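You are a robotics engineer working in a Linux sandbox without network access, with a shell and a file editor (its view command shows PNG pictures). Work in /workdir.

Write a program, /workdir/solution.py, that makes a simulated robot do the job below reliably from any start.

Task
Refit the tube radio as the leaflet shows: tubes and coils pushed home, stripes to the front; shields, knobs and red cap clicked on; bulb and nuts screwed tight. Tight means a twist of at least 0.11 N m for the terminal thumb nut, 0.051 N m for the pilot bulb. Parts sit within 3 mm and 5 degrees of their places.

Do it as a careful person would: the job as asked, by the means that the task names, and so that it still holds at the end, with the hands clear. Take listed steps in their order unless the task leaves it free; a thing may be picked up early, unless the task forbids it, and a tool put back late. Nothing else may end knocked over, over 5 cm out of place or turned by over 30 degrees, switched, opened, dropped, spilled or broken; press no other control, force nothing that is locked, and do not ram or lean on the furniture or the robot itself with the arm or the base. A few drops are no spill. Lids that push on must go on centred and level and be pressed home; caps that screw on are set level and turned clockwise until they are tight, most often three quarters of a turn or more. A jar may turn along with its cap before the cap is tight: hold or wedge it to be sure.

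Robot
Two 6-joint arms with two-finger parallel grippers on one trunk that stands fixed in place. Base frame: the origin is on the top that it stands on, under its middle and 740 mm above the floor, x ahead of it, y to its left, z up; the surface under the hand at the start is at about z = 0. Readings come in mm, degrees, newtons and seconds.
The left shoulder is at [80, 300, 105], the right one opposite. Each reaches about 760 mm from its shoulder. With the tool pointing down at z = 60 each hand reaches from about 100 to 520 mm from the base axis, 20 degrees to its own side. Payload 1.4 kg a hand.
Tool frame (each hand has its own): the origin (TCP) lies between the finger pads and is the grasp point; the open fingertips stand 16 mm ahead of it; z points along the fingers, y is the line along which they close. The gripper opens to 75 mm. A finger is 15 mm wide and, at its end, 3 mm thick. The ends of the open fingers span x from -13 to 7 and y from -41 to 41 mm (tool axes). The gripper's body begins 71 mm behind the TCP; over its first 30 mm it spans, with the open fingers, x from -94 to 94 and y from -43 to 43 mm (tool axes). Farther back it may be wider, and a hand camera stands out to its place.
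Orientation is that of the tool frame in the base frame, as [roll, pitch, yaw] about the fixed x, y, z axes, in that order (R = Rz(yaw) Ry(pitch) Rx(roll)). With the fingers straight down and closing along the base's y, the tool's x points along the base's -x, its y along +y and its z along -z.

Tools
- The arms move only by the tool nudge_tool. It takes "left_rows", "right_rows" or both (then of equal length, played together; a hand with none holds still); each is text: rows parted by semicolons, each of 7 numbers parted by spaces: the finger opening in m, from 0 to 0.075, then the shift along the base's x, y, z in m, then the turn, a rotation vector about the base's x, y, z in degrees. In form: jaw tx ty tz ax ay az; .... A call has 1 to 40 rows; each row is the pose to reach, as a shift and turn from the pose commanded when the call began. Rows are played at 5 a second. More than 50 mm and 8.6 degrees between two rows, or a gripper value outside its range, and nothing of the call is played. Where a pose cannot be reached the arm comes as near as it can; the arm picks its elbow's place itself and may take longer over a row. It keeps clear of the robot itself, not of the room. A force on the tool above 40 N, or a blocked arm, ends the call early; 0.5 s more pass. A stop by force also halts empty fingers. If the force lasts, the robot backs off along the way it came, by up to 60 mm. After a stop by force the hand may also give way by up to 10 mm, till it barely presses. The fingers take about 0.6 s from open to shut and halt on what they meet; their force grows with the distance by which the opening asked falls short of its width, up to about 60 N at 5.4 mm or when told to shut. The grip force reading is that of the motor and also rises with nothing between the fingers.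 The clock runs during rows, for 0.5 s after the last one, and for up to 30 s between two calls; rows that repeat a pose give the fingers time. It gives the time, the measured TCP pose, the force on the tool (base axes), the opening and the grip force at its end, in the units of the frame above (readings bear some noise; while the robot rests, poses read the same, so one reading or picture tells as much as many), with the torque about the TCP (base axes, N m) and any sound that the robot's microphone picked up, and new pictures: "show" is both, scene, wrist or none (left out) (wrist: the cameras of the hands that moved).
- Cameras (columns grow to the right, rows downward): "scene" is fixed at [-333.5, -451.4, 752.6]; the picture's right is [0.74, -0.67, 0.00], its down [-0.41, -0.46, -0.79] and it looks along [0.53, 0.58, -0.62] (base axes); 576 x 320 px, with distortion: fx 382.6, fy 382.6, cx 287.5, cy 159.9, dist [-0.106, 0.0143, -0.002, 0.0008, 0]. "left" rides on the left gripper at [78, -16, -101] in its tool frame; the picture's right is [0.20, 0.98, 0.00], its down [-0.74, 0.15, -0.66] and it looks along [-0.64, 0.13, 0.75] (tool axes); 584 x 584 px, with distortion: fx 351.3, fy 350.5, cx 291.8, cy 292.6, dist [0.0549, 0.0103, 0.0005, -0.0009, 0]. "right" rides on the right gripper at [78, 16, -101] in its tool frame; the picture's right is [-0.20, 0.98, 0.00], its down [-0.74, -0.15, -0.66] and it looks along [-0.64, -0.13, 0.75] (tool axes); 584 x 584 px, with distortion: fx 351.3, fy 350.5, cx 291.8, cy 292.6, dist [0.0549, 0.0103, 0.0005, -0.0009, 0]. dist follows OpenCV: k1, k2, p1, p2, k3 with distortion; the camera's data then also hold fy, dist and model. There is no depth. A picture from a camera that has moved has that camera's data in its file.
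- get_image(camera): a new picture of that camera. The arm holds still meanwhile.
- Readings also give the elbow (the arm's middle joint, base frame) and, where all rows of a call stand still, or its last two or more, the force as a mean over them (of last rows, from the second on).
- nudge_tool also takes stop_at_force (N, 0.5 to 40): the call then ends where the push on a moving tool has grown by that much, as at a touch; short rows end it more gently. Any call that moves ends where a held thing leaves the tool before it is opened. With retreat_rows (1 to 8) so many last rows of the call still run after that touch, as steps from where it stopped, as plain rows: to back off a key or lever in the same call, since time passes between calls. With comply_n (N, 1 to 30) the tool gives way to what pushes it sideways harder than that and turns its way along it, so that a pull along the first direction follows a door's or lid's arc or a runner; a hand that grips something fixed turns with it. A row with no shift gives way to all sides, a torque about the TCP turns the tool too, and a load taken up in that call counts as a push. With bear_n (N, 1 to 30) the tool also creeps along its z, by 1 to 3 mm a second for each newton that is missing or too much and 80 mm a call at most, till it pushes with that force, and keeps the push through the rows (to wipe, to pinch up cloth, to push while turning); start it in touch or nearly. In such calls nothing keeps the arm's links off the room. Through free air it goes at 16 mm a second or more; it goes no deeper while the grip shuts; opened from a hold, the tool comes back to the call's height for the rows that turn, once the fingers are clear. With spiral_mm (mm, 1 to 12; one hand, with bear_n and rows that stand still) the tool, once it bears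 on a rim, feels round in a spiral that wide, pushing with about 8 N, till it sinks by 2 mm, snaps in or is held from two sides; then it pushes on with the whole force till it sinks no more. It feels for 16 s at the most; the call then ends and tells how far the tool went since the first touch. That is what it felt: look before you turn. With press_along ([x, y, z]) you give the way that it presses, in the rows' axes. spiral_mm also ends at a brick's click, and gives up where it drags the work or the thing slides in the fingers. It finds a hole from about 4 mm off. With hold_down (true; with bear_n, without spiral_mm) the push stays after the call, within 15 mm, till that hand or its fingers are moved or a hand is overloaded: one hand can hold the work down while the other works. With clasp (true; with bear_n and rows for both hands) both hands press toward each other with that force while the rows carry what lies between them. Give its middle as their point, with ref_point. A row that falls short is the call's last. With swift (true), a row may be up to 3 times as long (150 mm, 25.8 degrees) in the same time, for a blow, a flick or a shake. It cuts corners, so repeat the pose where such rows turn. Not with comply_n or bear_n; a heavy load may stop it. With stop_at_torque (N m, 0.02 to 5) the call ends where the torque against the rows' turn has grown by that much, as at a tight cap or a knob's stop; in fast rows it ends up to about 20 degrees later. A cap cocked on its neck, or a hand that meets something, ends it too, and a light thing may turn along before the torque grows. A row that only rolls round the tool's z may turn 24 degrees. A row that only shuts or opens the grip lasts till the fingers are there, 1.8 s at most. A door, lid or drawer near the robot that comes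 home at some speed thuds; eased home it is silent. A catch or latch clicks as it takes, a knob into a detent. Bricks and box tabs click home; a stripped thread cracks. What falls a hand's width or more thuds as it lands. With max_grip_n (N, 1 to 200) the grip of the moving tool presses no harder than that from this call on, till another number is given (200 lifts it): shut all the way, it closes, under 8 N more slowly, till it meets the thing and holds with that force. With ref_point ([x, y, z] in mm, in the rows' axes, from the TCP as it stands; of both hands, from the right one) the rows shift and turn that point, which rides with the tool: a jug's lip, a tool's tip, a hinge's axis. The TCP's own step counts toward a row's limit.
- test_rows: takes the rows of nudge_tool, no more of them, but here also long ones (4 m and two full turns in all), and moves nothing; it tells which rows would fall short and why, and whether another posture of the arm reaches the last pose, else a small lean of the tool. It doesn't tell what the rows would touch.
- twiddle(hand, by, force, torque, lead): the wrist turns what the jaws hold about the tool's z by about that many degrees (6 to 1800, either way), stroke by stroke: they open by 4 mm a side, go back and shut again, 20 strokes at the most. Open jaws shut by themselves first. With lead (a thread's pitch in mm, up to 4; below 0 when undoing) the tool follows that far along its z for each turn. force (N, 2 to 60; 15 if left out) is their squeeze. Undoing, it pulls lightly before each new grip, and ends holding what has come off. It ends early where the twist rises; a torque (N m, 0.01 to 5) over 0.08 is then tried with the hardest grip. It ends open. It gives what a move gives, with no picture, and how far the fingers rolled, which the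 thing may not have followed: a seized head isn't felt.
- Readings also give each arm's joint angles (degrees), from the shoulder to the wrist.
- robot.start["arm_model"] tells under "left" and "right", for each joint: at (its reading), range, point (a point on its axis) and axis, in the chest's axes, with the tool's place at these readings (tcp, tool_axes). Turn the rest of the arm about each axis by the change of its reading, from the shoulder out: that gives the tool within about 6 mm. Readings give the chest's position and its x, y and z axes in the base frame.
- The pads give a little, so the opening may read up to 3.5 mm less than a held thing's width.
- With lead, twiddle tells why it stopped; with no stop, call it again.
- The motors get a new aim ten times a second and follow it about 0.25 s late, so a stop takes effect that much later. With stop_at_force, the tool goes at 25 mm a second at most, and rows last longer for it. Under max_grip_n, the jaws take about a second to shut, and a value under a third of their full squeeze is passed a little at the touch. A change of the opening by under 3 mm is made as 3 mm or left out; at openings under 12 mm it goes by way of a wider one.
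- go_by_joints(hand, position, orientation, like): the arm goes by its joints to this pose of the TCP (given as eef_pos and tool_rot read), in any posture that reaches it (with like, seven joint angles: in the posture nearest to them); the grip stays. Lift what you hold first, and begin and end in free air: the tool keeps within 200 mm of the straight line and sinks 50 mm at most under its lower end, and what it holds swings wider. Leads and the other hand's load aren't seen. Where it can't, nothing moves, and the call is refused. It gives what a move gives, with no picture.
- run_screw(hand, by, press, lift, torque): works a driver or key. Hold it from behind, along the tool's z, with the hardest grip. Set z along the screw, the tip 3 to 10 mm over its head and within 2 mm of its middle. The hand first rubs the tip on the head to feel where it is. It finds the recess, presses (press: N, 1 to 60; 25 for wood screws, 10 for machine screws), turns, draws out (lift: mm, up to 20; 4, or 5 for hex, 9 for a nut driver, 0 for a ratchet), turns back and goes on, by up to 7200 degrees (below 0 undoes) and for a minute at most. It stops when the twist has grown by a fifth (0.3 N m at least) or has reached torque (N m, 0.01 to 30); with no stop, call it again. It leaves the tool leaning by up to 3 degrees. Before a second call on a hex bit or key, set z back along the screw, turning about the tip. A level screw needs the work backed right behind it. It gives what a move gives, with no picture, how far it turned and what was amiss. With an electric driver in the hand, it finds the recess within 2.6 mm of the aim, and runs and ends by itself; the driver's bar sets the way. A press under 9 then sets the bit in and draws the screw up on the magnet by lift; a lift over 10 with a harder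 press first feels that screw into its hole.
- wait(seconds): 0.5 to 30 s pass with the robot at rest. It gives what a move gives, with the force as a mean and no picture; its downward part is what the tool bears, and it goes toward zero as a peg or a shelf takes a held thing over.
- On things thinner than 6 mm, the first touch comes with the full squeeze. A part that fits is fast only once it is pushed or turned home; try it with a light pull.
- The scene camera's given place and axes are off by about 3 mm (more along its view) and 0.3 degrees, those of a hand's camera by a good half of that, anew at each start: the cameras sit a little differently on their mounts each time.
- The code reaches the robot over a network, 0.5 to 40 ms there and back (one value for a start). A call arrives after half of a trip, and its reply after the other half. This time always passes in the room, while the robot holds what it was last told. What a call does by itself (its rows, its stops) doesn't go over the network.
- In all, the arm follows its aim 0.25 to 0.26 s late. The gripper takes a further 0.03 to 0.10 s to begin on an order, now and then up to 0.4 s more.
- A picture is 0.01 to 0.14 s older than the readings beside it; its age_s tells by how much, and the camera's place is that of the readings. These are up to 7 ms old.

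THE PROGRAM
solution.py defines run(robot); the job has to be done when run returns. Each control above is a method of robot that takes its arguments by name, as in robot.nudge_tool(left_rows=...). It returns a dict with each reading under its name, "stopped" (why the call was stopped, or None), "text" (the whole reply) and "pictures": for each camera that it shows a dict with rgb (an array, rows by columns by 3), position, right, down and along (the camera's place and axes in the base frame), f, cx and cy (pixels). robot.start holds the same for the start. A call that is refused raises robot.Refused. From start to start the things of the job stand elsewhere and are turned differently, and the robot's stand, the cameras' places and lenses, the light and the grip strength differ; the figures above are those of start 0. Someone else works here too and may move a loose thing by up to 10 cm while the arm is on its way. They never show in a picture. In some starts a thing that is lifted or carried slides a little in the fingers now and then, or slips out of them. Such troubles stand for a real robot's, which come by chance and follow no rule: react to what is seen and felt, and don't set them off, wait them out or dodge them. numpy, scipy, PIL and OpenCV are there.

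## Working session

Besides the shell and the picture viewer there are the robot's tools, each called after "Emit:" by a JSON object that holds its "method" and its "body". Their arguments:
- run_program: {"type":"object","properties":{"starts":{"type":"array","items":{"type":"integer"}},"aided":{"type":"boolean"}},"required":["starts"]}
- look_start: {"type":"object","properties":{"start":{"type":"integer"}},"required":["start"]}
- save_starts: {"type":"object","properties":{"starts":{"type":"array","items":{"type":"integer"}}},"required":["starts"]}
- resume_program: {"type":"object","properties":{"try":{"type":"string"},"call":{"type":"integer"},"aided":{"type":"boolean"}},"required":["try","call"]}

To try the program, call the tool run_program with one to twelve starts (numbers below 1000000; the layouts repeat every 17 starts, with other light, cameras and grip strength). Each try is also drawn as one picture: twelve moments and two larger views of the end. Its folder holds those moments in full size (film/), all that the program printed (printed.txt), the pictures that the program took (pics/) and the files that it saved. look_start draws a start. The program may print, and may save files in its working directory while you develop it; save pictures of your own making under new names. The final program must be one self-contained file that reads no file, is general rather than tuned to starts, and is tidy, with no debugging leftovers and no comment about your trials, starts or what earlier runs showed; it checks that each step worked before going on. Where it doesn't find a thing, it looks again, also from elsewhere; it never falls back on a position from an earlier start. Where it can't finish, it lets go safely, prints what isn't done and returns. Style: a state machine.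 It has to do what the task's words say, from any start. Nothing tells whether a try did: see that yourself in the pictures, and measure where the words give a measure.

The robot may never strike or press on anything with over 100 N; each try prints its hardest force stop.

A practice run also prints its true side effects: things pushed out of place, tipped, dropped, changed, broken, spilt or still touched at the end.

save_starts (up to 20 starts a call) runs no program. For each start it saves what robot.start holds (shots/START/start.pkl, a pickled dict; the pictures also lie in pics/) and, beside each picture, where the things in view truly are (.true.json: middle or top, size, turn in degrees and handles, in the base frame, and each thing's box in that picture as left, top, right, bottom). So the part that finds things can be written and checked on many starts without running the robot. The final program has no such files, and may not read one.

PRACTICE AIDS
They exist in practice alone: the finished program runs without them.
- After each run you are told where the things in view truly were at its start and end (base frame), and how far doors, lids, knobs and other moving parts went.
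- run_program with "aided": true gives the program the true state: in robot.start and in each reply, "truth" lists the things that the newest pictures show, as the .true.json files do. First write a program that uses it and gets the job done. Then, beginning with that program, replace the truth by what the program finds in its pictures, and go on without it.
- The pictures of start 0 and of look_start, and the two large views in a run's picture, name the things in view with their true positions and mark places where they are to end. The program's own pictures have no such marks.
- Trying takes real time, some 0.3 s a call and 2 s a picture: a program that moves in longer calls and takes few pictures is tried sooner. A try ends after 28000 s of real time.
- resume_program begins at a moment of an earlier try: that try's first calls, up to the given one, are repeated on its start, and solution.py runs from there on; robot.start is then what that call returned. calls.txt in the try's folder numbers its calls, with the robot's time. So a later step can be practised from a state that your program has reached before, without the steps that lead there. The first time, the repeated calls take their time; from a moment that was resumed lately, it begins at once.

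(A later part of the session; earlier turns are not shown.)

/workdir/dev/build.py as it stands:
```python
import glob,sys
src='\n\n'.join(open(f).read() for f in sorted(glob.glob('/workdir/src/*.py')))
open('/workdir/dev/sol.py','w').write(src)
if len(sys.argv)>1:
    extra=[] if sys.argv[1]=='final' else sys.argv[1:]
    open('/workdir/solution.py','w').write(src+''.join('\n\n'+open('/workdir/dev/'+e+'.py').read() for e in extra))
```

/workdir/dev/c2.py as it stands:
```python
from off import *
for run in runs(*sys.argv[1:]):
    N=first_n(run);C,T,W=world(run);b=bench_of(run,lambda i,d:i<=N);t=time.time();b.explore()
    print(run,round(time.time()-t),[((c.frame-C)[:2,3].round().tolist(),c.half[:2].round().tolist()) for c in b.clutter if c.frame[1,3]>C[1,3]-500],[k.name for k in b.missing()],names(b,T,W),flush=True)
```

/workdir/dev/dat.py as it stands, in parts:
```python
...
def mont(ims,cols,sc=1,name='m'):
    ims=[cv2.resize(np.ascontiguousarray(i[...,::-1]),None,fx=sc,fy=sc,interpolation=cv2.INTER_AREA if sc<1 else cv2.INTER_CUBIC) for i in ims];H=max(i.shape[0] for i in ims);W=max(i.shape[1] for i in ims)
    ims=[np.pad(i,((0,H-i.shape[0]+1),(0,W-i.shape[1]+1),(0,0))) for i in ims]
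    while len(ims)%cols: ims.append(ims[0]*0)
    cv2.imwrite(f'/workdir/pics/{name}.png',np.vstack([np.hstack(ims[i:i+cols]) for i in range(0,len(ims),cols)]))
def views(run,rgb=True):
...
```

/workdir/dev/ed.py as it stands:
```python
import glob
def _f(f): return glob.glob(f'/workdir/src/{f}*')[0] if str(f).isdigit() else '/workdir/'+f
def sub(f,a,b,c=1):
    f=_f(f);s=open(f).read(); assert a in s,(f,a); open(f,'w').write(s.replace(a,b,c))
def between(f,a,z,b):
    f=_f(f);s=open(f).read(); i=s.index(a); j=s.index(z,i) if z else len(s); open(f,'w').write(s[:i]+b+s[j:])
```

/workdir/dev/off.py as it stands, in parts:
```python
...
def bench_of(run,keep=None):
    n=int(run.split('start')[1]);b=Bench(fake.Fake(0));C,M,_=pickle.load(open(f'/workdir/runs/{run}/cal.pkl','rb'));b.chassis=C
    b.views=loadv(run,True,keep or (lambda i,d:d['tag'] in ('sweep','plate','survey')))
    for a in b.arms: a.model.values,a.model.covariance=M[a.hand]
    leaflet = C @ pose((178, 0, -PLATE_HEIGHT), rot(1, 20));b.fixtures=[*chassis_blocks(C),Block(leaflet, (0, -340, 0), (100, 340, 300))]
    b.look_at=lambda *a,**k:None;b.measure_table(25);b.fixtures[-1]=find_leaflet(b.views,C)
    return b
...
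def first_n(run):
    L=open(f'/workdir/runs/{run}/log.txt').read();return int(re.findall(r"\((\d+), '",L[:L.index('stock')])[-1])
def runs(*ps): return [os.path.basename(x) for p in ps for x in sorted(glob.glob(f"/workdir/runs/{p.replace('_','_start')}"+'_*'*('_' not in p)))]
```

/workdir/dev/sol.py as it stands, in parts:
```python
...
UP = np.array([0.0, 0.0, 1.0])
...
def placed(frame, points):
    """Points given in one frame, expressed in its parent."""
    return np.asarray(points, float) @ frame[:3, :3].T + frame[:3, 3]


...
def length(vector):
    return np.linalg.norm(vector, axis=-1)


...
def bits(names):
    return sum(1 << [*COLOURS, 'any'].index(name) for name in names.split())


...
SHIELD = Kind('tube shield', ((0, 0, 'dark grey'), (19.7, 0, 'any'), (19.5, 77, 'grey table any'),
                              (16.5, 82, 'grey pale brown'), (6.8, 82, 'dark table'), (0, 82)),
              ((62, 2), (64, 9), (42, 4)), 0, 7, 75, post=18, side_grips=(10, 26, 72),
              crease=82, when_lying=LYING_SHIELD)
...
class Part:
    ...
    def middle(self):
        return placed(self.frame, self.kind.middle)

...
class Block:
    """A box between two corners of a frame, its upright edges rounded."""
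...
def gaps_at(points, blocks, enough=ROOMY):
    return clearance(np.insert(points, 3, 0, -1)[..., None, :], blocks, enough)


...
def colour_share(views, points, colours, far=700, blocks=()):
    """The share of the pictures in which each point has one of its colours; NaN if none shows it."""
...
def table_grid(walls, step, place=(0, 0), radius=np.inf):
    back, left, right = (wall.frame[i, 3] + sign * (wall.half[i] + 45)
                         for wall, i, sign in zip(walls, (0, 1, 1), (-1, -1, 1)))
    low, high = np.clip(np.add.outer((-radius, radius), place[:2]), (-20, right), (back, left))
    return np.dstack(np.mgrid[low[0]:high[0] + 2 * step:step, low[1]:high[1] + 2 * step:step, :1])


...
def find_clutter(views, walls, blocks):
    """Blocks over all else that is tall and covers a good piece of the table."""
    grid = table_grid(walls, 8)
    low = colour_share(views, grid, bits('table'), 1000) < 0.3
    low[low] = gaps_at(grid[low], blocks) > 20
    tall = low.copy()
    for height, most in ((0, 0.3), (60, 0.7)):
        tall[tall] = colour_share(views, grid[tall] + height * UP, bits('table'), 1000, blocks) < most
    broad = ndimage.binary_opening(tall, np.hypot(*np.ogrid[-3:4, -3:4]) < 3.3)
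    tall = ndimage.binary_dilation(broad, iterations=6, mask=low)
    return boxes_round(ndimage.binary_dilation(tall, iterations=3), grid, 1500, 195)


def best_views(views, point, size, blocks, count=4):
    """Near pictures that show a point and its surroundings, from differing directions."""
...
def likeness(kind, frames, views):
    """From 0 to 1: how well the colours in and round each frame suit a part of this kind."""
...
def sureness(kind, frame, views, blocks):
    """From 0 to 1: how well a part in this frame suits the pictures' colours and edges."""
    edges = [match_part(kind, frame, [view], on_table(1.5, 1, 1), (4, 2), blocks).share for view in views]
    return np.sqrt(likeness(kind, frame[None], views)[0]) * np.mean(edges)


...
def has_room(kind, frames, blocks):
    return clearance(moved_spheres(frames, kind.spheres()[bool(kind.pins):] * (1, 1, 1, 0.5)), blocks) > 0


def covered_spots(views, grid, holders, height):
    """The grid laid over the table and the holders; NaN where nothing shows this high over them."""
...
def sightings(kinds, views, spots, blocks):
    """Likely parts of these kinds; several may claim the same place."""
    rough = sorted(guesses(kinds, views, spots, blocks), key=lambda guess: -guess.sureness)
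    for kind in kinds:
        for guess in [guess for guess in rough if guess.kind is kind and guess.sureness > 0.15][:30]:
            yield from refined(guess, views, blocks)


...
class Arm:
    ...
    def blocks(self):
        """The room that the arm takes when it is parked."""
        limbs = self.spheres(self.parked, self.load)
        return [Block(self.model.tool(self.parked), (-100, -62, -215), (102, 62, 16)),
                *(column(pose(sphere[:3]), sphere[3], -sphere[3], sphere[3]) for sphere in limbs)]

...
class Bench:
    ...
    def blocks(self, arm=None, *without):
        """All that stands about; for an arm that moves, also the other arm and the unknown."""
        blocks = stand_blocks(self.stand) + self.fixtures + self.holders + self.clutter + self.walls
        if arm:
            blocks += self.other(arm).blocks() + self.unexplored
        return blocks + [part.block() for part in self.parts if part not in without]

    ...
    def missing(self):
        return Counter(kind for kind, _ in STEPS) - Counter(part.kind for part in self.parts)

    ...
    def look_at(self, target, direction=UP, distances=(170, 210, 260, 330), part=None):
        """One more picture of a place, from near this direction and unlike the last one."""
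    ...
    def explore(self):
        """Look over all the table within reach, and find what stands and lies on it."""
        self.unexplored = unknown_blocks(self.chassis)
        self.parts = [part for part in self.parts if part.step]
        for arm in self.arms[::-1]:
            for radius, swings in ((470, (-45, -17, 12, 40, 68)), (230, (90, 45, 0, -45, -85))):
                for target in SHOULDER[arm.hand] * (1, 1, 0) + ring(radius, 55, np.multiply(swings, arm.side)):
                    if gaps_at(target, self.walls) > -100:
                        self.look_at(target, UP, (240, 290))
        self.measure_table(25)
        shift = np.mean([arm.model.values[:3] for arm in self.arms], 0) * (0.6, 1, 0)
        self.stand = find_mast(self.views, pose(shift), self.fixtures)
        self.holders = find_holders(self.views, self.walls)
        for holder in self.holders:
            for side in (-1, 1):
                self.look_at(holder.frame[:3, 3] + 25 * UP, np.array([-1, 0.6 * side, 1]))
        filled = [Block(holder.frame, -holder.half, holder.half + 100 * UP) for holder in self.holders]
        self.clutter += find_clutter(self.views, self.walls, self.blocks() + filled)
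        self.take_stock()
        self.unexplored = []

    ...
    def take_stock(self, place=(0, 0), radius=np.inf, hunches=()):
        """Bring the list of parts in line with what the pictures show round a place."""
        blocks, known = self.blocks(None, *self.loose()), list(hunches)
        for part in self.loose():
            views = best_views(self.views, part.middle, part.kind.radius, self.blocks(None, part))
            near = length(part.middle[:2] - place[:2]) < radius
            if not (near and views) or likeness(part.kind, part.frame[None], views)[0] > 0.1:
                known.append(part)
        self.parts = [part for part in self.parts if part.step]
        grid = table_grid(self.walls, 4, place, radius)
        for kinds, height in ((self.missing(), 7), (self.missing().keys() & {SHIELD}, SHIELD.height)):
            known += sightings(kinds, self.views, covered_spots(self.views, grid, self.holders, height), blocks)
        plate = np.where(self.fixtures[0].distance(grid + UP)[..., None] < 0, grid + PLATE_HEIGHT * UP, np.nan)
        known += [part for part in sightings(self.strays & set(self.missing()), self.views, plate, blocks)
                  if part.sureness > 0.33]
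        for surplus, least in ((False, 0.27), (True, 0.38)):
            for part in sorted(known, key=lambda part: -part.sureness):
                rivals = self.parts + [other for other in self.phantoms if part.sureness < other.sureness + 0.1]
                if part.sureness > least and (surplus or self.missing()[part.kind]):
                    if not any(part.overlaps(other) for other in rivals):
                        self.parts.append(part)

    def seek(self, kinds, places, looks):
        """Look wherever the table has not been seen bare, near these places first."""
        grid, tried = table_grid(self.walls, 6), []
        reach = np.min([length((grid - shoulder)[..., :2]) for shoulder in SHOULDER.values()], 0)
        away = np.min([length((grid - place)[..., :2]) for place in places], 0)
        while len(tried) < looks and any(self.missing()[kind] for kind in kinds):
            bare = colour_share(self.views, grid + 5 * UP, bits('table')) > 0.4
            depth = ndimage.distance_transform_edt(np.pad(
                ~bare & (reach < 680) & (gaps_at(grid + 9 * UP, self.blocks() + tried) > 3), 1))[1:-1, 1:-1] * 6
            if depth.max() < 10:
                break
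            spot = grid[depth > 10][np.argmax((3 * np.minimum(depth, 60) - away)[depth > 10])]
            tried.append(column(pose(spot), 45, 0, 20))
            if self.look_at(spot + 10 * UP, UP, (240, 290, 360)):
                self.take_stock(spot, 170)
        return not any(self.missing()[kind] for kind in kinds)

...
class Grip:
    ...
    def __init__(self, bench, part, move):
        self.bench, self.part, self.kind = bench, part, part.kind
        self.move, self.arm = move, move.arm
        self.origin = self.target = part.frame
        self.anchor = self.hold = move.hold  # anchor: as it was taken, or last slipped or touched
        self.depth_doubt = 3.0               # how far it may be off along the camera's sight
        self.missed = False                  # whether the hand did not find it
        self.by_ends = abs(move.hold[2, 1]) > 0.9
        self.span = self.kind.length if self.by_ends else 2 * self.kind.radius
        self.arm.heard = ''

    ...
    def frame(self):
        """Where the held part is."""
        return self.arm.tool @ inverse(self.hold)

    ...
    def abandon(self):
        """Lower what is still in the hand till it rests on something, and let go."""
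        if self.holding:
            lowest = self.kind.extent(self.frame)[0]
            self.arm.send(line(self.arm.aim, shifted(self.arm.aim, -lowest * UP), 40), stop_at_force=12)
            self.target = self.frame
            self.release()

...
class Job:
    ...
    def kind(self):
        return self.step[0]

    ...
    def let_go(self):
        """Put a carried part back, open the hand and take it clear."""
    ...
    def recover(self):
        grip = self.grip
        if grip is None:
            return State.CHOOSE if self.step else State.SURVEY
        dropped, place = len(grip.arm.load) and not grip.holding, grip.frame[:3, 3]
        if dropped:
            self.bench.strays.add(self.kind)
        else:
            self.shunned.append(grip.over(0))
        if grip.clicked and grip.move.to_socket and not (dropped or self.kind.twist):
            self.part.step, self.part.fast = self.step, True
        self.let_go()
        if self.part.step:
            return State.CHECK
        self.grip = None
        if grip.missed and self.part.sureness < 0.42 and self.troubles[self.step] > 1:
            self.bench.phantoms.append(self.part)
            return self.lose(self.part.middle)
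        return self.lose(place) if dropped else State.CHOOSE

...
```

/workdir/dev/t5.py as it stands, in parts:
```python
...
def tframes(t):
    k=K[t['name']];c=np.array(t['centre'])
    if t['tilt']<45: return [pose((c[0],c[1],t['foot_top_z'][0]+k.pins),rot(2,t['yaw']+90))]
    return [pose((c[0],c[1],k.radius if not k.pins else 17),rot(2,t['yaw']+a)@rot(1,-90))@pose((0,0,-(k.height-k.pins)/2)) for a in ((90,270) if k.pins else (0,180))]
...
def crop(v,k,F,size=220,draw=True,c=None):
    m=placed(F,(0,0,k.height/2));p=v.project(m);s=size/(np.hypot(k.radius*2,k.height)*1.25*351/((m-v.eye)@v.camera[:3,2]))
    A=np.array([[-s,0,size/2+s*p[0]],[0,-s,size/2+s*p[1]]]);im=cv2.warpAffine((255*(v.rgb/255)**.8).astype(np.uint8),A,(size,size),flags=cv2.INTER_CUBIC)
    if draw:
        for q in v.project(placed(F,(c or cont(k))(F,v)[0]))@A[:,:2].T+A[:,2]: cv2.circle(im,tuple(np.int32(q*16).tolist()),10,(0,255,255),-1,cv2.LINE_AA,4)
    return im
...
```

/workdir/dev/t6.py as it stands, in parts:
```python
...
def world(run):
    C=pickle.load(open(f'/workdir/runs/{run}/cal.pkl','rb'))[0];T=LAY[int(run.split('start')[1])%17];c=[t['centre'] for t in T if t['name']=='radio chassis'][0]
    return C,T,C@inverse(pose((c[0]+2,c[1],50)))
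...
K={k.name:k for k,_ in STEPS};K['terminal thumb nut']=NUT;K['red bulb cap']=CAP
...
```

```bash
cd /workdir/runs; cut -c1-150 032*/log.txt | grep -v -E "push|look|line|plate" | head -70
```

```text
 CHOOSE s1 1508.0 real 1 cpu 0
 INSPECT  1508.0 real 1 cpu 0
  stock +thunut81![218. 252. 63.] +thunut64![218. 202. 63.] +pilbul83![218. -48. 67.] +redcap64![218. -48. 70.] +larkno68![218. 76. 63.] +smakno77![21
  insp 1 0.58 (0.48, '[0.3 -0. 0.]', 'T[0.3 0.4 0.4] y85/92 t89/88')
  stripe 1 True T[0.3 0.4 0.4] y85/3 t89/88
 PLAN s2 1521.7 real 12 cpu 2
MOVE blue coil 1522 cost 10.6 right pitch -180 [368.7 -98.4 16.6] -> [259.7 -187.2 15.7] False wider 27 cpu 1.5
 PICK  1521.7 real 15 cpu 3
  refit 2 [-0.6 1.4 0. -0. -0. 2.2] 0.50 True T[0.8 -0.1 0.4] y85/5 t89/88
  refit 3 [-0.8 -0.6 -0.4 -0. -0. 1.3] 0.55 True T[0.6 0.9 0.8] y86/6 t89/88
  close [1.9 -0. 0.5 -0. -0.2 0.] 69.1 trim [0.5 0.2 -1.1]
  meas 4 [-0.3 0.4 0.2 0.2 -0.1 -0.4] 0.73/88 T[0.6 -0.1 -0.5] y83/5 t88/87 
 SET_DOWN  1541.6 real 32 cpu 4
  meas 5 [0.3 -0. 0.2 -0.2 0.1 0.3] 0.73/88 T[0.1 0.5 0.2] y52/-19 t88/87 
 INSPECT  1552.3 real 43 cpu 4
  stock +blucoi61![248. -165. 17.] -blucoi48![240. -180. 17.] missing []
  insp 7 0.48 (0.61, '[8. 15.4 0.]', 'T[-0. -0.4 0.4] y66/-22 t89/88')
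  stripe 7 True T[-0. -0.4 0.4] y66/-20 t89/88
 PLAN s3 1558.9 real 50 cpu 5
MOVE blue coil 1559 cost 7.6 right pitch -42 [248. -164.6 16.6] -> [280. -480. 14.] False wider 0 cpu 1.5
 PICK  1558.9 real 53 cpu 7
  refit 8 [-0.2 -0.7 -0.4 -3.5 1.5 -1.5] 0.55 True T[-0. -0.2 0.8] y66/-21 t89/88
  refit 9 [0.7 -0.3 -0.1 -0. 0. 0.5] 0.55 True T[-0.6 0.3 0.9] y66/-20 t89/88
  close [0. -0. 0.8 0.2 -0. -0.2] 34.0 trim [0.3 -1.1 -1.3]
  meas 10 [-0.3 0.1 0. 0. -0.1 0.] 0.88/61 T[0.1 -0.7 1.1] y65/-21 t89/88 
 SET_DOWN  1576.4 real 66 cpu 7
  meas 11 [0. 0. -0. -0. 0. -0.] 0.90/64 T[-0.4 0.6 0.7] y140/140 t1/1 
 INSPECT  1592.8 real 83 cpu 7
  stock +blucoi69![280. -479. 35.] -blucoi61![280. -480. 35.] missing []
  insp 13 0.61 (0.69, '[0.3 0.7 0.]', 'T[0.7 0.3 0.] y140/140 t0/0')
  stripe 13 True T[0.7 0.3 0.] y140/141 t0/0
 PLAN s4 1601.0 real 90 cpu 9
MOVE blue coil 1601 cost 0.3 right pitch 12 [280.3 -479.3 35.] -> [284. -40. 50.] True wider 0 cpu 0.1
 PICK  1601.0 real 91 cpu 9
  refit 14 [0.8 -0.3 -0.2 0. 0. 0.2] 0.69 True T[-0.2 0.6 0.2] y140/141 t0/0
  refit 15 [-0.2 -0.7 -0.1 0. 0. 4.6] 0.60 True T[0. 1.3 0.2] y140/146 t0/0
  close [-0.8 -0. 1.1 -1. -0.2 -4.5] 33.5 trim [-0.9 -0.8 -1.1]
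  meas 16 [-1. -0.1 0.2 1. -1.7 4.] 0.61/113 T[0.6 1.9 1.3] y140/142 t1/2 
 INSERT  1618.1 real 106 cpu 9
  meas 17 [-0.6 0. 0.5 0.1 -1.1 -0.9] 0.56/106 T[-1.3 0.3 1.7] y-91/-89 t2/1 
  meas 18 [-0.3 -0.2 -0. 0.2 -0.3 0.5] 0.55/103 T[-2.1 1. 1.8] y-92/-91 t3/0 
  touched [-0.7 0.1 1.3]
  meas 19 [0.2 0.1 0.2 0.2 -0.3 0.2] 0.63/119 T[-0. 0.1 0.8] y-92/-91 t3/1 
  feel 2 1 [-0.2 0.1 13.2]
  touched [-0.3 0. 0.5]
  meas 20 [-0.1 0. 0. 0. -0.2 -0.] 0.67/125 T[0. 0.3 0.2] y-91/-90 t4/0 
  feel 3 3 [2.2 -1.2 3.5]
 FASTEN  1683.0 real 196 cpu 11
  heard snap
 CHECK  1695.7 real 215 cpu 11
  gauge 21 0.1 T[0. 0. 0.] y-90/-90 t0/0
DONE 10 blue coil 1696 True T[0. 0. 0.] y-90/-90 t0/0
 FINISH  1696.4 real 216 cpu 11
```

```bash
cd /workdir/dev; export OMP_NUM_THREADS=1 OPENBLAS_NUM_THREADS=1; cat > e1.py <<'E'
from ed import *
sub(65,'''        for kinds, height in ((self.missing(), 7), (self.missing().keys() & {SHIELD}, SHIELD.height)):
''','''        mirroring = self.missing().keys() & {SHIELD}
        for kinds, height in ((self.missing(), 7), (mirroring, 30), (mirroring, SHIELD.height)):
''')
sub(65,'''        grid, tried = table_grid(self.walls, 6), []
''','''        for holder in self.holders:
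            if any(self.missing()[kind] and kind.pins for kind in set(kinds) - self.strays):
                self.look_at(holder.frame[:3, 3] + 25 * UP, np.array([-0.5, 0, 1]), (260, 330))
                self.take_stock(holder.frame[:3, 3], 130)
        grid, tried = table_grid(self.walls, 6), []
''')
sub(65,'''            if depth.max() < 10:
                break
            spot = grid[depth > 10][np.argmax((3 * np.minimum(depth, 60) - away)[depth > 10])]
''','''            if not depth.any():
                break
            wide = depth >= min(depth.max(), 10)
            spot = grid[wide][np.argmax((3 * np.minimum(depth, 60) - away)[wide])]
''')
sub(80,'''        self.by_ends =''','''        self.setbacks = 0
        self.by_ends =''')
sub(90,'''        dropped, place = len(grip.arm.load) and not grip.holding, grip.frame[:3, 3]
''','''        grip.setbacks += 1
        dropped, place = len(grip.arm.load) and (grip.setbacks > 2 or not grip.holding), grip.frame[:3, 3]
''')
sub(90,'''        self.let_go()
        if self.part.step:''','''        if grip.setbacks > 2:
            grip.abandon()
        self.let_go()
        if self.part.step:''')
E
python e1.py; python build.py; python c2.py 026 > /tmp/a & python c2.py 028 > /tmp/b; wait; cat /tmp/a /tmp/b | sed 's/\.0//g'; cat > m7.py <<'E'
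from off import *
for run in runs(*sys.argv[1:]):
    N=first_n(run);C,T,W=world(run);b=bench_of(run,lambda i,d:i<=N);b.take_stock=lambda:0;b.explore();b.clutter=[]
    B=b.blocks()+[Block(h.frame,-h.half,h.half+100*UP) for h in b.holders];g=table_grid(b.walls,8)
    s0=colour_share(b.views,g,bits('table'),1000,B);s1=colour_share(b.views,g+60*UP,bits('table'),1000,B);ok=gaps_at(g,B)>20;o=[]
    cup=length(g[...,:2]-C[:2,3]-(325,620))<90;spk=length(g[...,:2]-C[:2,3]-(325,-580))<140
    for a,c in ((.3,.7),(.3,2),(.45,.85),(.45,2)):
        d=ndimage.distance_transform_edt(np.pad(ok&(s0<a)&(s1<c),1))[1:-1,1:-1];o.append(f'{d[cup].max():.1f}/{d[~cup&~spk].max():.1f}')
    print(run[-2:],*o)
E
python m7.py 026 > /tmp/a & python m7.py 028 > /tmp/b; wait; cat /tmp/a /tmp/b
```

```text
026_start55 33 [([330, 622], [83, 63])] [] thnu37
026_start60 36 [([340, 622], [83, 55])] [] tush53!906[380.903.20.] potu48 tush47 tush46
026_start61 37 [([332, 618], [80, 58])] [] smkn32
026_start62 31 [] [] tush43!60[481.-683.20.] tush38!61[154.-521.20.]
026_start63 39 [([338, 620], [83, 58])] ['tube shield'] tush43
026_start64 38 [([330, 608], [75, 61])] [] tush49
026_start65 35 [] [] tush49 tush43 lakn42!1047[570.712.18.]
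026_start66 37 [([316, 610], [63, 63])] [] tush49 tush48 potu46
026_start67 39 [([328, 614], [75, 58])] ['thumb nut'] tush55!818[624.688.20.] tush49 lakn47!963[687.562.18.]
026_start70 40 [([330, 616], [78, 58])] [] thnu47
028_start68 35 [([332, 622], [83, 55])] [] tush49
028_start69 38 [([322, 608], [69, 61])] [] tush38
028_start71 38 [([324, 610], [69, 58])] [] potu50
028_start73 40 [([326, 616], [78, 63])] [] tush58!522[633.672.20.] tush47!743[387.917.20.]
028_start74 32 [([322, 602], [63, 61])] ['tube shield'] tush46 pibu32
028_start75 38 [([332, 608], [75, 63])] [] tush48 tush39!62[152.-117.20.]
028_start76 39 [([332, 618], [83, 61])] [] tush50
028_start82 36 [([336, 618], [86, 58])] [] potu47 tush38!1065[709.621.20.] tush38
028_start84 41 [([334, 624], [86, 55])] [] tush53!878[377.888.20.]
028_start87 40 [([338, 620], [86, 61])] [] thnu50
55 4.1/2.8 5.0/2.8 4.1/2.8 5.0/2.8
60 4.2/1.4 4.2/2.0 5.0/2.0 5.0/2.2
61 4.1/1.4 5.0/2.0 4.1/2.2 5.0/2.2
62 2.8/2.0 5.0/2.8 4.1/2.2 5.0/2.8
63 5.0/2.0 5.0/2.2 5.0/2.0 5.0/2.2
64 4.5/1.4 5.0/2.0 5.0/2.0 5.0/2.2
65 3.2/1.4 5.0/2.0 4.5/2.0 5.0/2.0
66 3.6/2.0 3.6/2.8 3.6/2.8 3.6/2.8
67 4.2/2.0 4.2/2.0 4.5/2.2 4.5/2.2
70 4.1/2.0 5.0/2.2 4.5/2.2 5.0/2.2
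68 3.6/1.4 4.2/2.2 5.0/2.2 5.0/2.8
69 3.6/2.2 4.2/2.2 4.5/2.8 4.5/2.8
71 4.1/2.0 5.0/2.2 4.5/2.0 5.1/2.2
73 4.1/2.0 4.5/2.0 4.5/2.0 4.5/2.2
74 4.0/1.0 5.0/2.2 4.2/2.2 5.0/2.2
75 3.6/1.4 4.1/2.2 3.6/2.0 4.1/2.2
76 5.0/1.4 5.0/2.2 5.0/2.0 5.0/2.2
82 4.5/2.0 5.0/2.0 4.5/2.0 5.0/2.2
84 5.0/2.0 5.0/2.0 5.0/2.2 5.0/2.2
87 4.1/2.2 5.0/2.2 4.1/2.8 5.0/2.8
```

```bash
cd /workdir/dev; export OMP_NUM_THREADS=1 OPENBLAS_NUM_THREADS=1; python - <<'E'
from ed import *
sub(44,"((0, 0.3), (60, 0.7))","((0, 0.45), (60, 0.85))")
sub(44,"low = colour_share(views, grid, bits('table'), 1000) < 0.3","low = colour_share(views, grid, bits('table'), 1000) < 0.45")
E
python build.py; cat > m2.py <<'E'
from off import *
ims=[]
for run,name in (('026_start63','tube shield'),('028_start74','tube shield'),('026_start67','terminal thumb nut')):
    N=first_n(run);C,T,W=world(run);b=bench_of(run,lambda i,d:i<=N);b.take_stock=lambda:0;b.explore();k=K[name];blocks=b.blocks()
    T={tuple(t['centre']):t for d in views(run,False)[:80] for t in d['truth'] if t['name']==name and t['centre'][2]<25}.values()
    for t in T:
            F=tframes(t,W)[0];m=placed(F,k.middle);g=table_grid(b.walls,4,m,50)
            V=best_views(b.views,m,k.radius,blocks);print(m,[v.number for v in V],V and (likeness(k,F[None],V),sureness(k,F,V,blocks)),has_room(k,F,blocks))
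            for h in (7,30):
                s=covered_spots(b.views,g,b.holders,h);print('  ',h,ndimage.distance_transform_edt(np.isfinite(s[...,0])).max()*4,[(round(float(p.sureness),2),p.middle.round().tolist()) for p in sightings([k],b.views,s,blocks) if p.sureness>.2])
            ims+=[crop(v,k,F,220) for v in V]
mont(ims,6,name='m1')
E
python m2.py
```

```text
[ 513.  -155.    19.7] [31, 49, 50, 13] (array([0.3]), np.float64(0.2608176147258699)) True
   7 28.0 []
   30 20.0 []
[541.  -46.   19.7] [30, 31, 49, 29] (array([0.7]), np.float64(0.5588004596344837)) True
   7 20.0 [(0.27, [551.0, -43.0, 20.0]), (0.43, [542.0, -47.0, 20.0]), (0.29, [552.0, -44.0, 20.0]), (0.43, [542.0, -47.0, 20.0]), (0.27, [538.0, -39.0, 20.0]), (0.43, [542.0, -47.0, 20.0])]
   30 20.0 [(0.27, [551.0, -43.0, 20.0]), (0.43, [542.0, -47.0, 20.0]), (0.29, [552.0, -44.0, 20.0]), (0.43, [542.0, -47.0, 20.0]), (0.27, [538.0, -39.0, 20.0]), (0.43, [542.0, -47.0, 20.0])]
[ 158.  -708.    19.7] [34] (array([0.7]), np.float64(0.6074470574794837)) True
   7 17.88854381999832 [(0.46, [157.0, -707.0, 20.0]), (0.21, [150.0, -706.0, 20.0]), (0.46, [157.0, -707.0, 20.0]), (0.46, [157.0, -707.0, 20.0])]
   30 16.492422502470642 [(0.46, [157.0, -707.0, 20.0]), (0.21, [150.0, -706.0, 20.0]), (0.46, [157.0, -707.0, 20.0]), (0.46, [157.0, -707.0, 20.0])]
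[ 382.  -761.    19.7] [49] (array([0.6]), np.float64(0.5875409205823617)) True
   7 12.649110640673518 [(0.23, [384.0, -763.0, 20.0]), (0.21, [373.0, -764.0, 20.0])]
   30 22.627416997969522 [(0.23, [384.0, -763.0, 20.0]), (0.21, [373.0, -764.0, 20.0])]
[476. 295.   7.] [38, 43, 37, 19] (array([0.7]), np.float64(0.7281323262839434)) True
   7 36.0 [(0.43, [476.0, 294.0, 11.0]), (0.49, [478.0, 297.0, 11.0]), (0.77, [477.0, 296.0, 7.0]), (0.48, [476.0, 294.0, 11.0]), (0.48, [478.0, 296.0, 11.0]), (0.77, [477.0, 296.0, 7.0])]
   30 62.0966987850401 [(0.43, [476.0, 294.0, 11.0]), (0.49, [478.0, 297.0, 11.0]), (0.77, [477.0, 296.0, 7.0]), (0.45, [476.0, 294.0, 11.0]), (0.44, [477.0, 296.0, 11.0]), (0.44, [474.0, 296.0, 11.0]), (0.42, [477.0, 295.0, 11.0]), (0.77, [477.0, 296.0, 7.0]), (0.51, [475.0, 294.0, 11.0]), (0.52, [477.0, 296.0, 11.0]), (0.77, [477.0, 296.0, 7.0]), (0.78, [477.0, 296.0, 7.0])]
[ 97. 399.   7.] [41, 25] (array([0.7]), np.float64(0.7660724663738535)) False
   7 37.94733192202055 [(0.43, [100.0, 398.0, 11.0]), (0.45, [99.0, 395.0, 11.0]), (0.42, [101.0, 395.0, 11.0])]
   30 48.16637831516918 []
[119. 619.   7.] [41] (array([0.]), np.float64(0.0)) True
   7 0.0 []
   30 0.0 []
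[447. 371.   7.] [38, 37, 20, 43] (array([0.]), np.float64(0.0)) True
   7 56.0 []
   30 36.0 []
```

View /workdir/pics/m1.png

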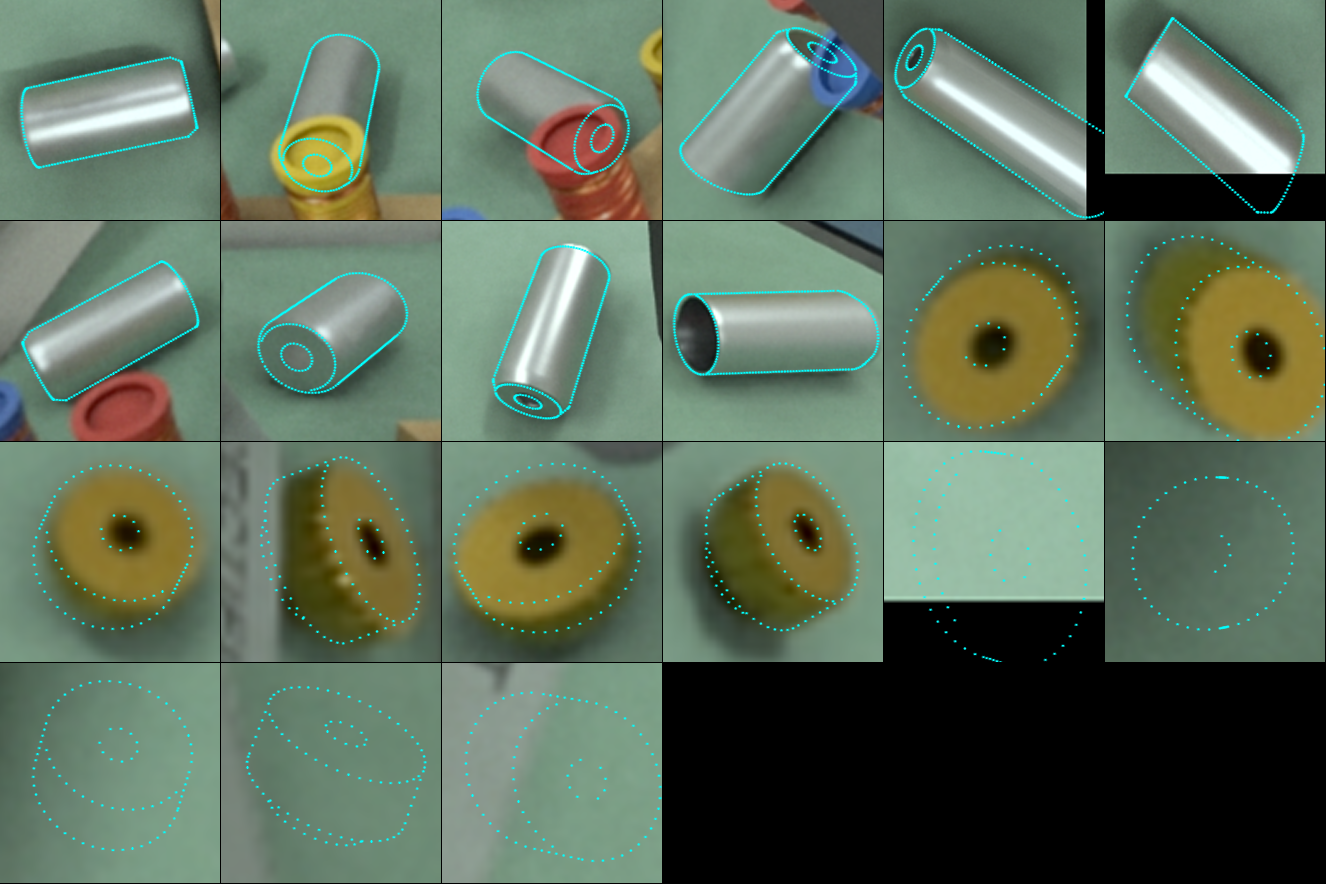

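```bash
cd /workdir; wc -l src/*; cat src/44_finding*
```

```text
    19 src/00_head.py
    87 src/10_geometry.py
   152 src/20_kinematics.py
    43 src/25_contours.py
   201 src/30_things.py
   107 src/35_room.py
   157 src/40_vision.py
    71 src/42_plate.py
   241 src/44_finding.py
   250 src/60_arm.py
   225 src/65_bench.py
   223 src/70_planning.py
   302 src/80_handling.py
   221 src/90_job.py
  2299 total
# ------------------------------------------------------------------ finding things in pictures

def on_table(shift, turn, height=0.0, tilt=0.0):
    """The spread of a thing that rests on something level."""
    spread = np.diag([shift, shift, height, tilt, tilt, turn])
    return spread[:, spread.any(0)]


def spotted(frames, points):
    """The same points in each of many frames."""
    return points @ np.swapaxes(frames[:, :3, :3], 1, 2) + frames[:, None, :3, 3]


def find_leaflet(views, chassis):
    """The block taken by the sheet that leans back behind the chassis; None if it does not show."""
    def sheet(y, up):
        return np.stack(np.broadcast_arrays(0.45 * up, y, 0.89 * up), -1).reshape(-1, 3)

    along, up, ends = np.linspace(-195, 195, 9), np.arange(15, 150, 25), np.array([[-1], [1]])
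    paper = np.r_[sheet(along, 10), sheet(ends * 200, up)]
    table = np.r_[sheet(along, 0) - (10, 0, 0), sheet(ends * 222, up)]
    colours = np.repeat([bits(LIGHT), bits('table wood')], [len(paper), len(table)])
    behind = placed(chassis, sheet(1.5 * along, 60) + (180, 0, -PLATE_HEIGHT))
    blocks = chassis_blocks(chassis)[:2]
    views = sorted(views, key=lambda view: -view.sees(behind, blocks).sum() / length(view.eye - behind[4]))[:12]

    def score(frames):
        points = spotted(frames, np.r_[paper, table])
        return np.tanh(sum(agreement(view, points, colours) * view.sees(points, blocks) for view in views) / 3).mean(1)

    def contour(frame, view):
        edges = joined([stroke(*sheet(ends * 210, 0), -UP, LIGHT, 'table', 60)]
                       + [stroke(*sheet(y, np.array([0, 280])), (0, y, 0), LIGHT, 'any', 30) for y in (-210, 210)])
        return only(edges, in_sight(placed(frame, edges[0]), view.eye, blocks))

    frames = np.array([search(score, chassis @ pose((x, 0, -PLATE_HEIGHT)), on_table(1, 1) * (15, 70, 5), 5, 200)
                       for x in (125, 160, 195, 230)])
    scores = score(frames)
    if scores.max() < 0.3:
        return None
    frame = match_edges(views, contour, frames[np.argmax(scores)], on_table(8, 2), (10, 6, 4), 4).frame
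    return Block(frame @ pose(axes=rot(1, 26)), (-2, -213, 0), (150, 213, 300))


def colour_share(views, points, colours, far=700, blocks=()):
    """The share of the pictures in which each point has one of its colours; NaN if none shows it."""
    votes, seen = np.zeros((2, *points.shape[:-1]))
    for view in views:
        weight = np.maximum(1 - length(points - view.eye) / far, 0) ** 2
        classes = view.classes_at(view.project(points))
        if blocks:
            classes *= view.sees(points, blocks)
        votes += weight * (classes & colours > 0)
        seen += weight * (classes > 0)
    return votes / np.where(seen > 0.03, seen, np.nan)


def table_grid(walls, step, place=(0, 0), radius=np.inf):
    back, left, right = (wall.frame[i, 3] + sign * (wall.half[i] + 45)
                         for wall, i, sign in zip(walls, (0, 1, 1), (-1, -1, 1)))
    low, high = np.clip(np.add.outer((-radius, radius), place[:2]), (-20, right), (back, left))
    return np.dstack(np.mgrid[low[0]:high[0] + 2 * step:step, low[1]:high[1] + 2 * step:step, :1])


def boxes_round(mask, grid, least, height):
    """A block over each patch of a mask that covers at least so many square mm."""
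    labels, count = ndimage.label(mask)
    step, blocks = grid[1, 0, 0] - grid[0, 0, 0], []
    for patch in (grid[labels == label + 1] for label in range(count)):
        if len(patch) * step ** 2 >= least:
            middle, size, turn = cv2.minAreaRect(np.float32(patch[:, :2]))
            half = (np.array(size) + step) / 2
            blocks.append(Block(pose((*middle, 0), rot(2, turn)), (*-half, 0), (*half, height)))
    return blocks


def find_holders(views, walls):
    grid = table_grid(walls, 4)
    wood = colour_share(views, grid + HOLDER_HEIGHT * UP, bits('wood')) > 0.4
    wood = ndimage.binary_closing(ndimage.binary_opening(wood), iterations=4)
    wood &= colour_share(views, grid + HOLDER_HEIGHT * UP, bits('table')) < 0.25
    return boxes_round(ndimage.binary_opening(ndimage.binary_fill_holes(wood), np.ones((2, 2))),
                       grid, 4000, HOLDER_HEIGHT)


def find_clutter(views, walls, blocks):
    """Blocks over all else that is tall and covers a good piece of the table."""
    grid = table_grid(walls, 8)
    low = colour_share(views, grid, bits('table'), 1000) < 0.45
    low[low] = gaps_at(grid[low], blocks) > 20
    tall = low.copy()
    for height, most in ((0, 0.45), (60, 0.85)):
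        tall[tall] = colour_share(views, grid[tall] + height * UP, bits('table'), 1000, blocks) < most
    broad = ndimage.binary_opening(tall, np.hypot(*np.ogrid[-3:4, -3:4]) < 3.3)
    tall = ndimage.binary_dilation(broad, iterations=6, mask=low)
    return boxes_round(ndimage.binary_dilation(tall, iterations=3), grid, 1500, 195)


def best_views(views, point, size, blocks, count=4):
    """Near pictures that show a point and its surroundings, from differing directions."""
    around = point + np.r_[ring(size, 0, np.arange(0, 360, 90)), [(0, 0, 0), (0, 0, size)]]
    views = [view for view in views if length(view.eye - point) < 560 and view.classes_at(view.project(point))]
    worth = np.array([view.sees(around, blocks).mean() ** 3 * 300 / length(view.eye - point) for view in views])
    rays, chosen = unit(np.reshape([view.eye for view in views], (-1, 3)) - point), []
    while len(chosen) < count and worth.max(initial=0) > 0.15:
        best = np.argmax(worth)
        chosen.append(views[best])
        worth *= np.minimum(angle_between(rays, rays[best]) / 35, 1)
    return chosen


def likeness(kind, frames, views):
    """From 0 to 1: how well the colours in and round each frame suit a part of this kind."""
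    points, normals, colours, weights = kind.looks(frames[-1]).skin
    points, normals = spotted(frames, points), normals @ np.swapaxes(frames[:, :3, :3], 1, 2)
    sums = np.zeros((4, len(frames)))
    for view in views:
        facing = np.sum(normals * unit(view.eye - points), -1)
        inside, outside = (view.classes_at(view.project(points + reach * normals))
                           for reach in (0, 2.5 + kind.radius / 6))
        face = weights * np.maximum(facing - 0.15, 0) * (inside > 0)
        rim = weights * np.maximum(0.4 - np.abs(facing), 0) * (outside > 0)
        apart = 0.5 * (outside & colours == 0) + 0.5 * (outside & bits('table wood') > 0)
        sums += [terms.sum(1) for terms in (face * (inside & colours > 0), face, rim * apart, rim)]
    sums[1::2] += weights.sum() * np.array([[0.01], [0.002]])
    return sums[0] / sums[1] * (0.2 + 0.8 * sums[2] / sums[3])


def match_part(kind, frame, views, spread, reaches, blocks=(), start=np.zeros(6)):
    """Fit a part by its edges; the turns of the spread and the first twist are about its middle."""
    def contour(centred, view):
        points, *rest = kind.looks(frame).contour(placed(inverse(centred), view.eye) + kind.middle)
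        points = points - kind.middle
        return only((points, *rest), in_sight(placed(centred, points), view.eye, blocks))
    match = match_edges(views, contour, frame @ pose(kind.middle), spread, reaches, start=start)
    match.frame = match.frame @ pose(-kind.middle)
    return match


def find_stripe(kind, frame, views, blocks):
    """The frame turned so that its stripe is where the pictures show or hide it, and whether
    it shows."""
    colours, top = kind.stripe
    radius, angles = kind.corners[1, 0], np.arange(180, 540)
    points = placed(frame, ring(radius, np.linspace(3, top - 2, 7)[:, None], angles))
    normals = ring(1, 0, angles) @ frame[:3, :3].T
    width = int(np.degrees(4 / radius))
    contrast, seen = np.zeros((2, 360))
    for view in views:
        facing = np.median(np.sum(normals * unit(view.eye - points), -1) * view.sees(points, blocks), 0)
        green = cv2.remap(view.rgb[..., 1], np.float32(view.project(points)), None, cv2.INTER_LINEAR)
        shade = ndimage.uniform_filter1d(np.log(green + 8.0), width // 2 | 1, mode='wrap')
        shade *= 1 if colours == LIGHT else -1
        flanks = np.maximum(np.roll(shade, width, 1), np.roll(shade, -width, 1))
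        contrast = np.maximum(contrast, np.median(shade - flanks, 0) * (facing > 0.35))
        seen += facing > 0.5
    if contrast.max() < 0.3:
        hidden = np.argmin(ndimage.gaussian_filter1d(seen, 40, mode='wrap'))
        return frame @ pose(axes=rot(2, hidden * (seen[0] > 0))), False
    frame = frame @ pose(axes=rot(2, np.argmax(contrast)))
    sides = joined([stroke((-radius, y, 1), (-radius, y, top - 1), (0, y, 0), colours, 'any', 10) for y in (-2, 2)])
    return match_edges(views[-1:], lambda *_: sides, frame, np.r_[0, 0, 0, 2 * frame[:3, 2]][:, None], (3, 2)).frame, True


def sureness(kind, frame, views, blocks):
    """From 0 to 1: how well a part in this frame suits the pictures' colours and edges."""
    edges = [match_part(kind, frame, [view], on_table(1.5, 1, 1), (4, 2), blocks).share for view in views]
    return np.sqrt(likeness(kind, frame[None], views)[0]) * np.mean(edges)


def closer_fit(kind, frame, views, blocks, shift):
    """The best frame near the given one for a part at rest."""
    back, lying = pose(-kind.middle), abs(frame[2, 2]) < 0.7
    frame = search(lambda frames: likeness(kind, frames @ back, views), frame @ pose(kind.middle),
                   on_table(shift, 10 * lying), 3, 40) @ back
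    return match_part(kind, frame, views, on_table(3, 5 * lying), (6, 3), blocks).frame


def find_mast(views, frame, blocks):
    views = best_views(views, placed(frame, (40, 0, 30)), 30, blocks)
    return closer_fit(MAST_FOOT, frame, views, blocks, 8) if views else frame


def usualness(kind, frames):
    """Parts are seldom upside down, and tubes seldom lie."""
    return np.where(frames[..., 2, 2] < (0.7 if kind.glass else -0.7), 0.7, 1)


def has_room(kind, frames, blocks):
    return clearance(moved_spheres(frames, kind.spheres()[bool(kind.pins):] * (1, 1, 1, 0.5)), blocks) > 0


def covered_spots(views, grid, holders, height):
    """The grid laid over the table and the holders; NaN where nothing shows this high over them."""
    spots, ground = grid.astype(float), np.full(grid.shape[:2], bits('table'))
    for holder in holders:
        over = holder.distance(grid + UP) < 0
        spots[over, 2], ground[over] = HOLDER_HEIGHT, bits('table wood')
    return np.where(colour_share(views, spots + height * UP, ground)[..., None] < 0.55, spots, np.nan)


def guesses(kinds, views, spots, blocks):
    """Rough frames of parts that rest on a grid of spots 4 mm apart."""
    covered = np.isfinite(spots[..., 0])
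    covered[covered] = gaps_at(spots[covered] + 7 * UP, blocks) > 4
    depth = ndimage.distance_transform_edt(covered) * 4 * bool(kinds)
    cells = np.argwhere(depth > 5)
    for tile in np.unique(cells // 12, axis=0):
        inside = cells[(cells // 12 == tile).all(1)]
        places, depths = spots[tuple(inside.T)], depth[tuple(inside.T)]
        seeing = best_views(views, places[np.argmax(depths)] + 15 * UP, 14, blocks)
        for kind in kinds if seeing else ():
            tried = places[(inside % (1 + (kind.radius > 10)) == 0).all(1) & (depths > kind.radius / 3)]
            upright, lying, inverted = kind.rests
            sunk = tried - kind.pins * UP * (tried[:, 2:] == HOLDER_HEIGHT)
            for frames in (pose(sunk) @ upright, pose(tried)[:, None] @ [inverted, *SPINS[::3] @ lying]):
                frames = frames.reshape(-1, 4, 4)
                middles = spotted(frames, kind.middle[None])[:, 0]
                frames = frames[colour_share(seeing, middles, np.bitwise_or.reduce(kind.colours)) > 0.2]
                frames = frames[has_room(kind, frames, blocks)]
                if len(frames):
                    scores = likeness(kind, frames, seeing) * usualness(kind, frames)
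                    yield Part(kind, frames[np.argmax(scores)], scores.max())


def refined(part, views, blocks):
    """A part fitted anew to the pictures; a lying one is tried both ways round."""
    kind, seeing = part.kind, best_views(views, part.middle, part.kind.radius, blocks)
    for turn in (0, 180)[:bool(seeing) * (1 + part.lying)]:
        start = twisted(part.frame @ pose(kind.middle), np.r_[np.zeros(5), turn]) @ pose(-kind.middle)
        found = closer_fit(kind, start, seeing, blocks, kind.radius / 4)
        trust = has_room(kind, found, blocks) * usualness(kind, found) * (1 - 0.25 / len(seeing) ** 2)
        yield Part(kind, found, trust * sureness(kind, found, seeing, blocks))


def sightings(kinds, views, spots, blocks):
    """Likely parts of these kinds; several may claim the same place."""
    rough = sorted(guesses(kinds, views, spots, blocks), key=lambda guess: -guess.sureness)
    for kind in kinds:
        for guess in [guess for guess in rough if guess.kind is kind and guess.sureness > 0.15][:30]:
            yield from refined(guess, views, blocks)
```

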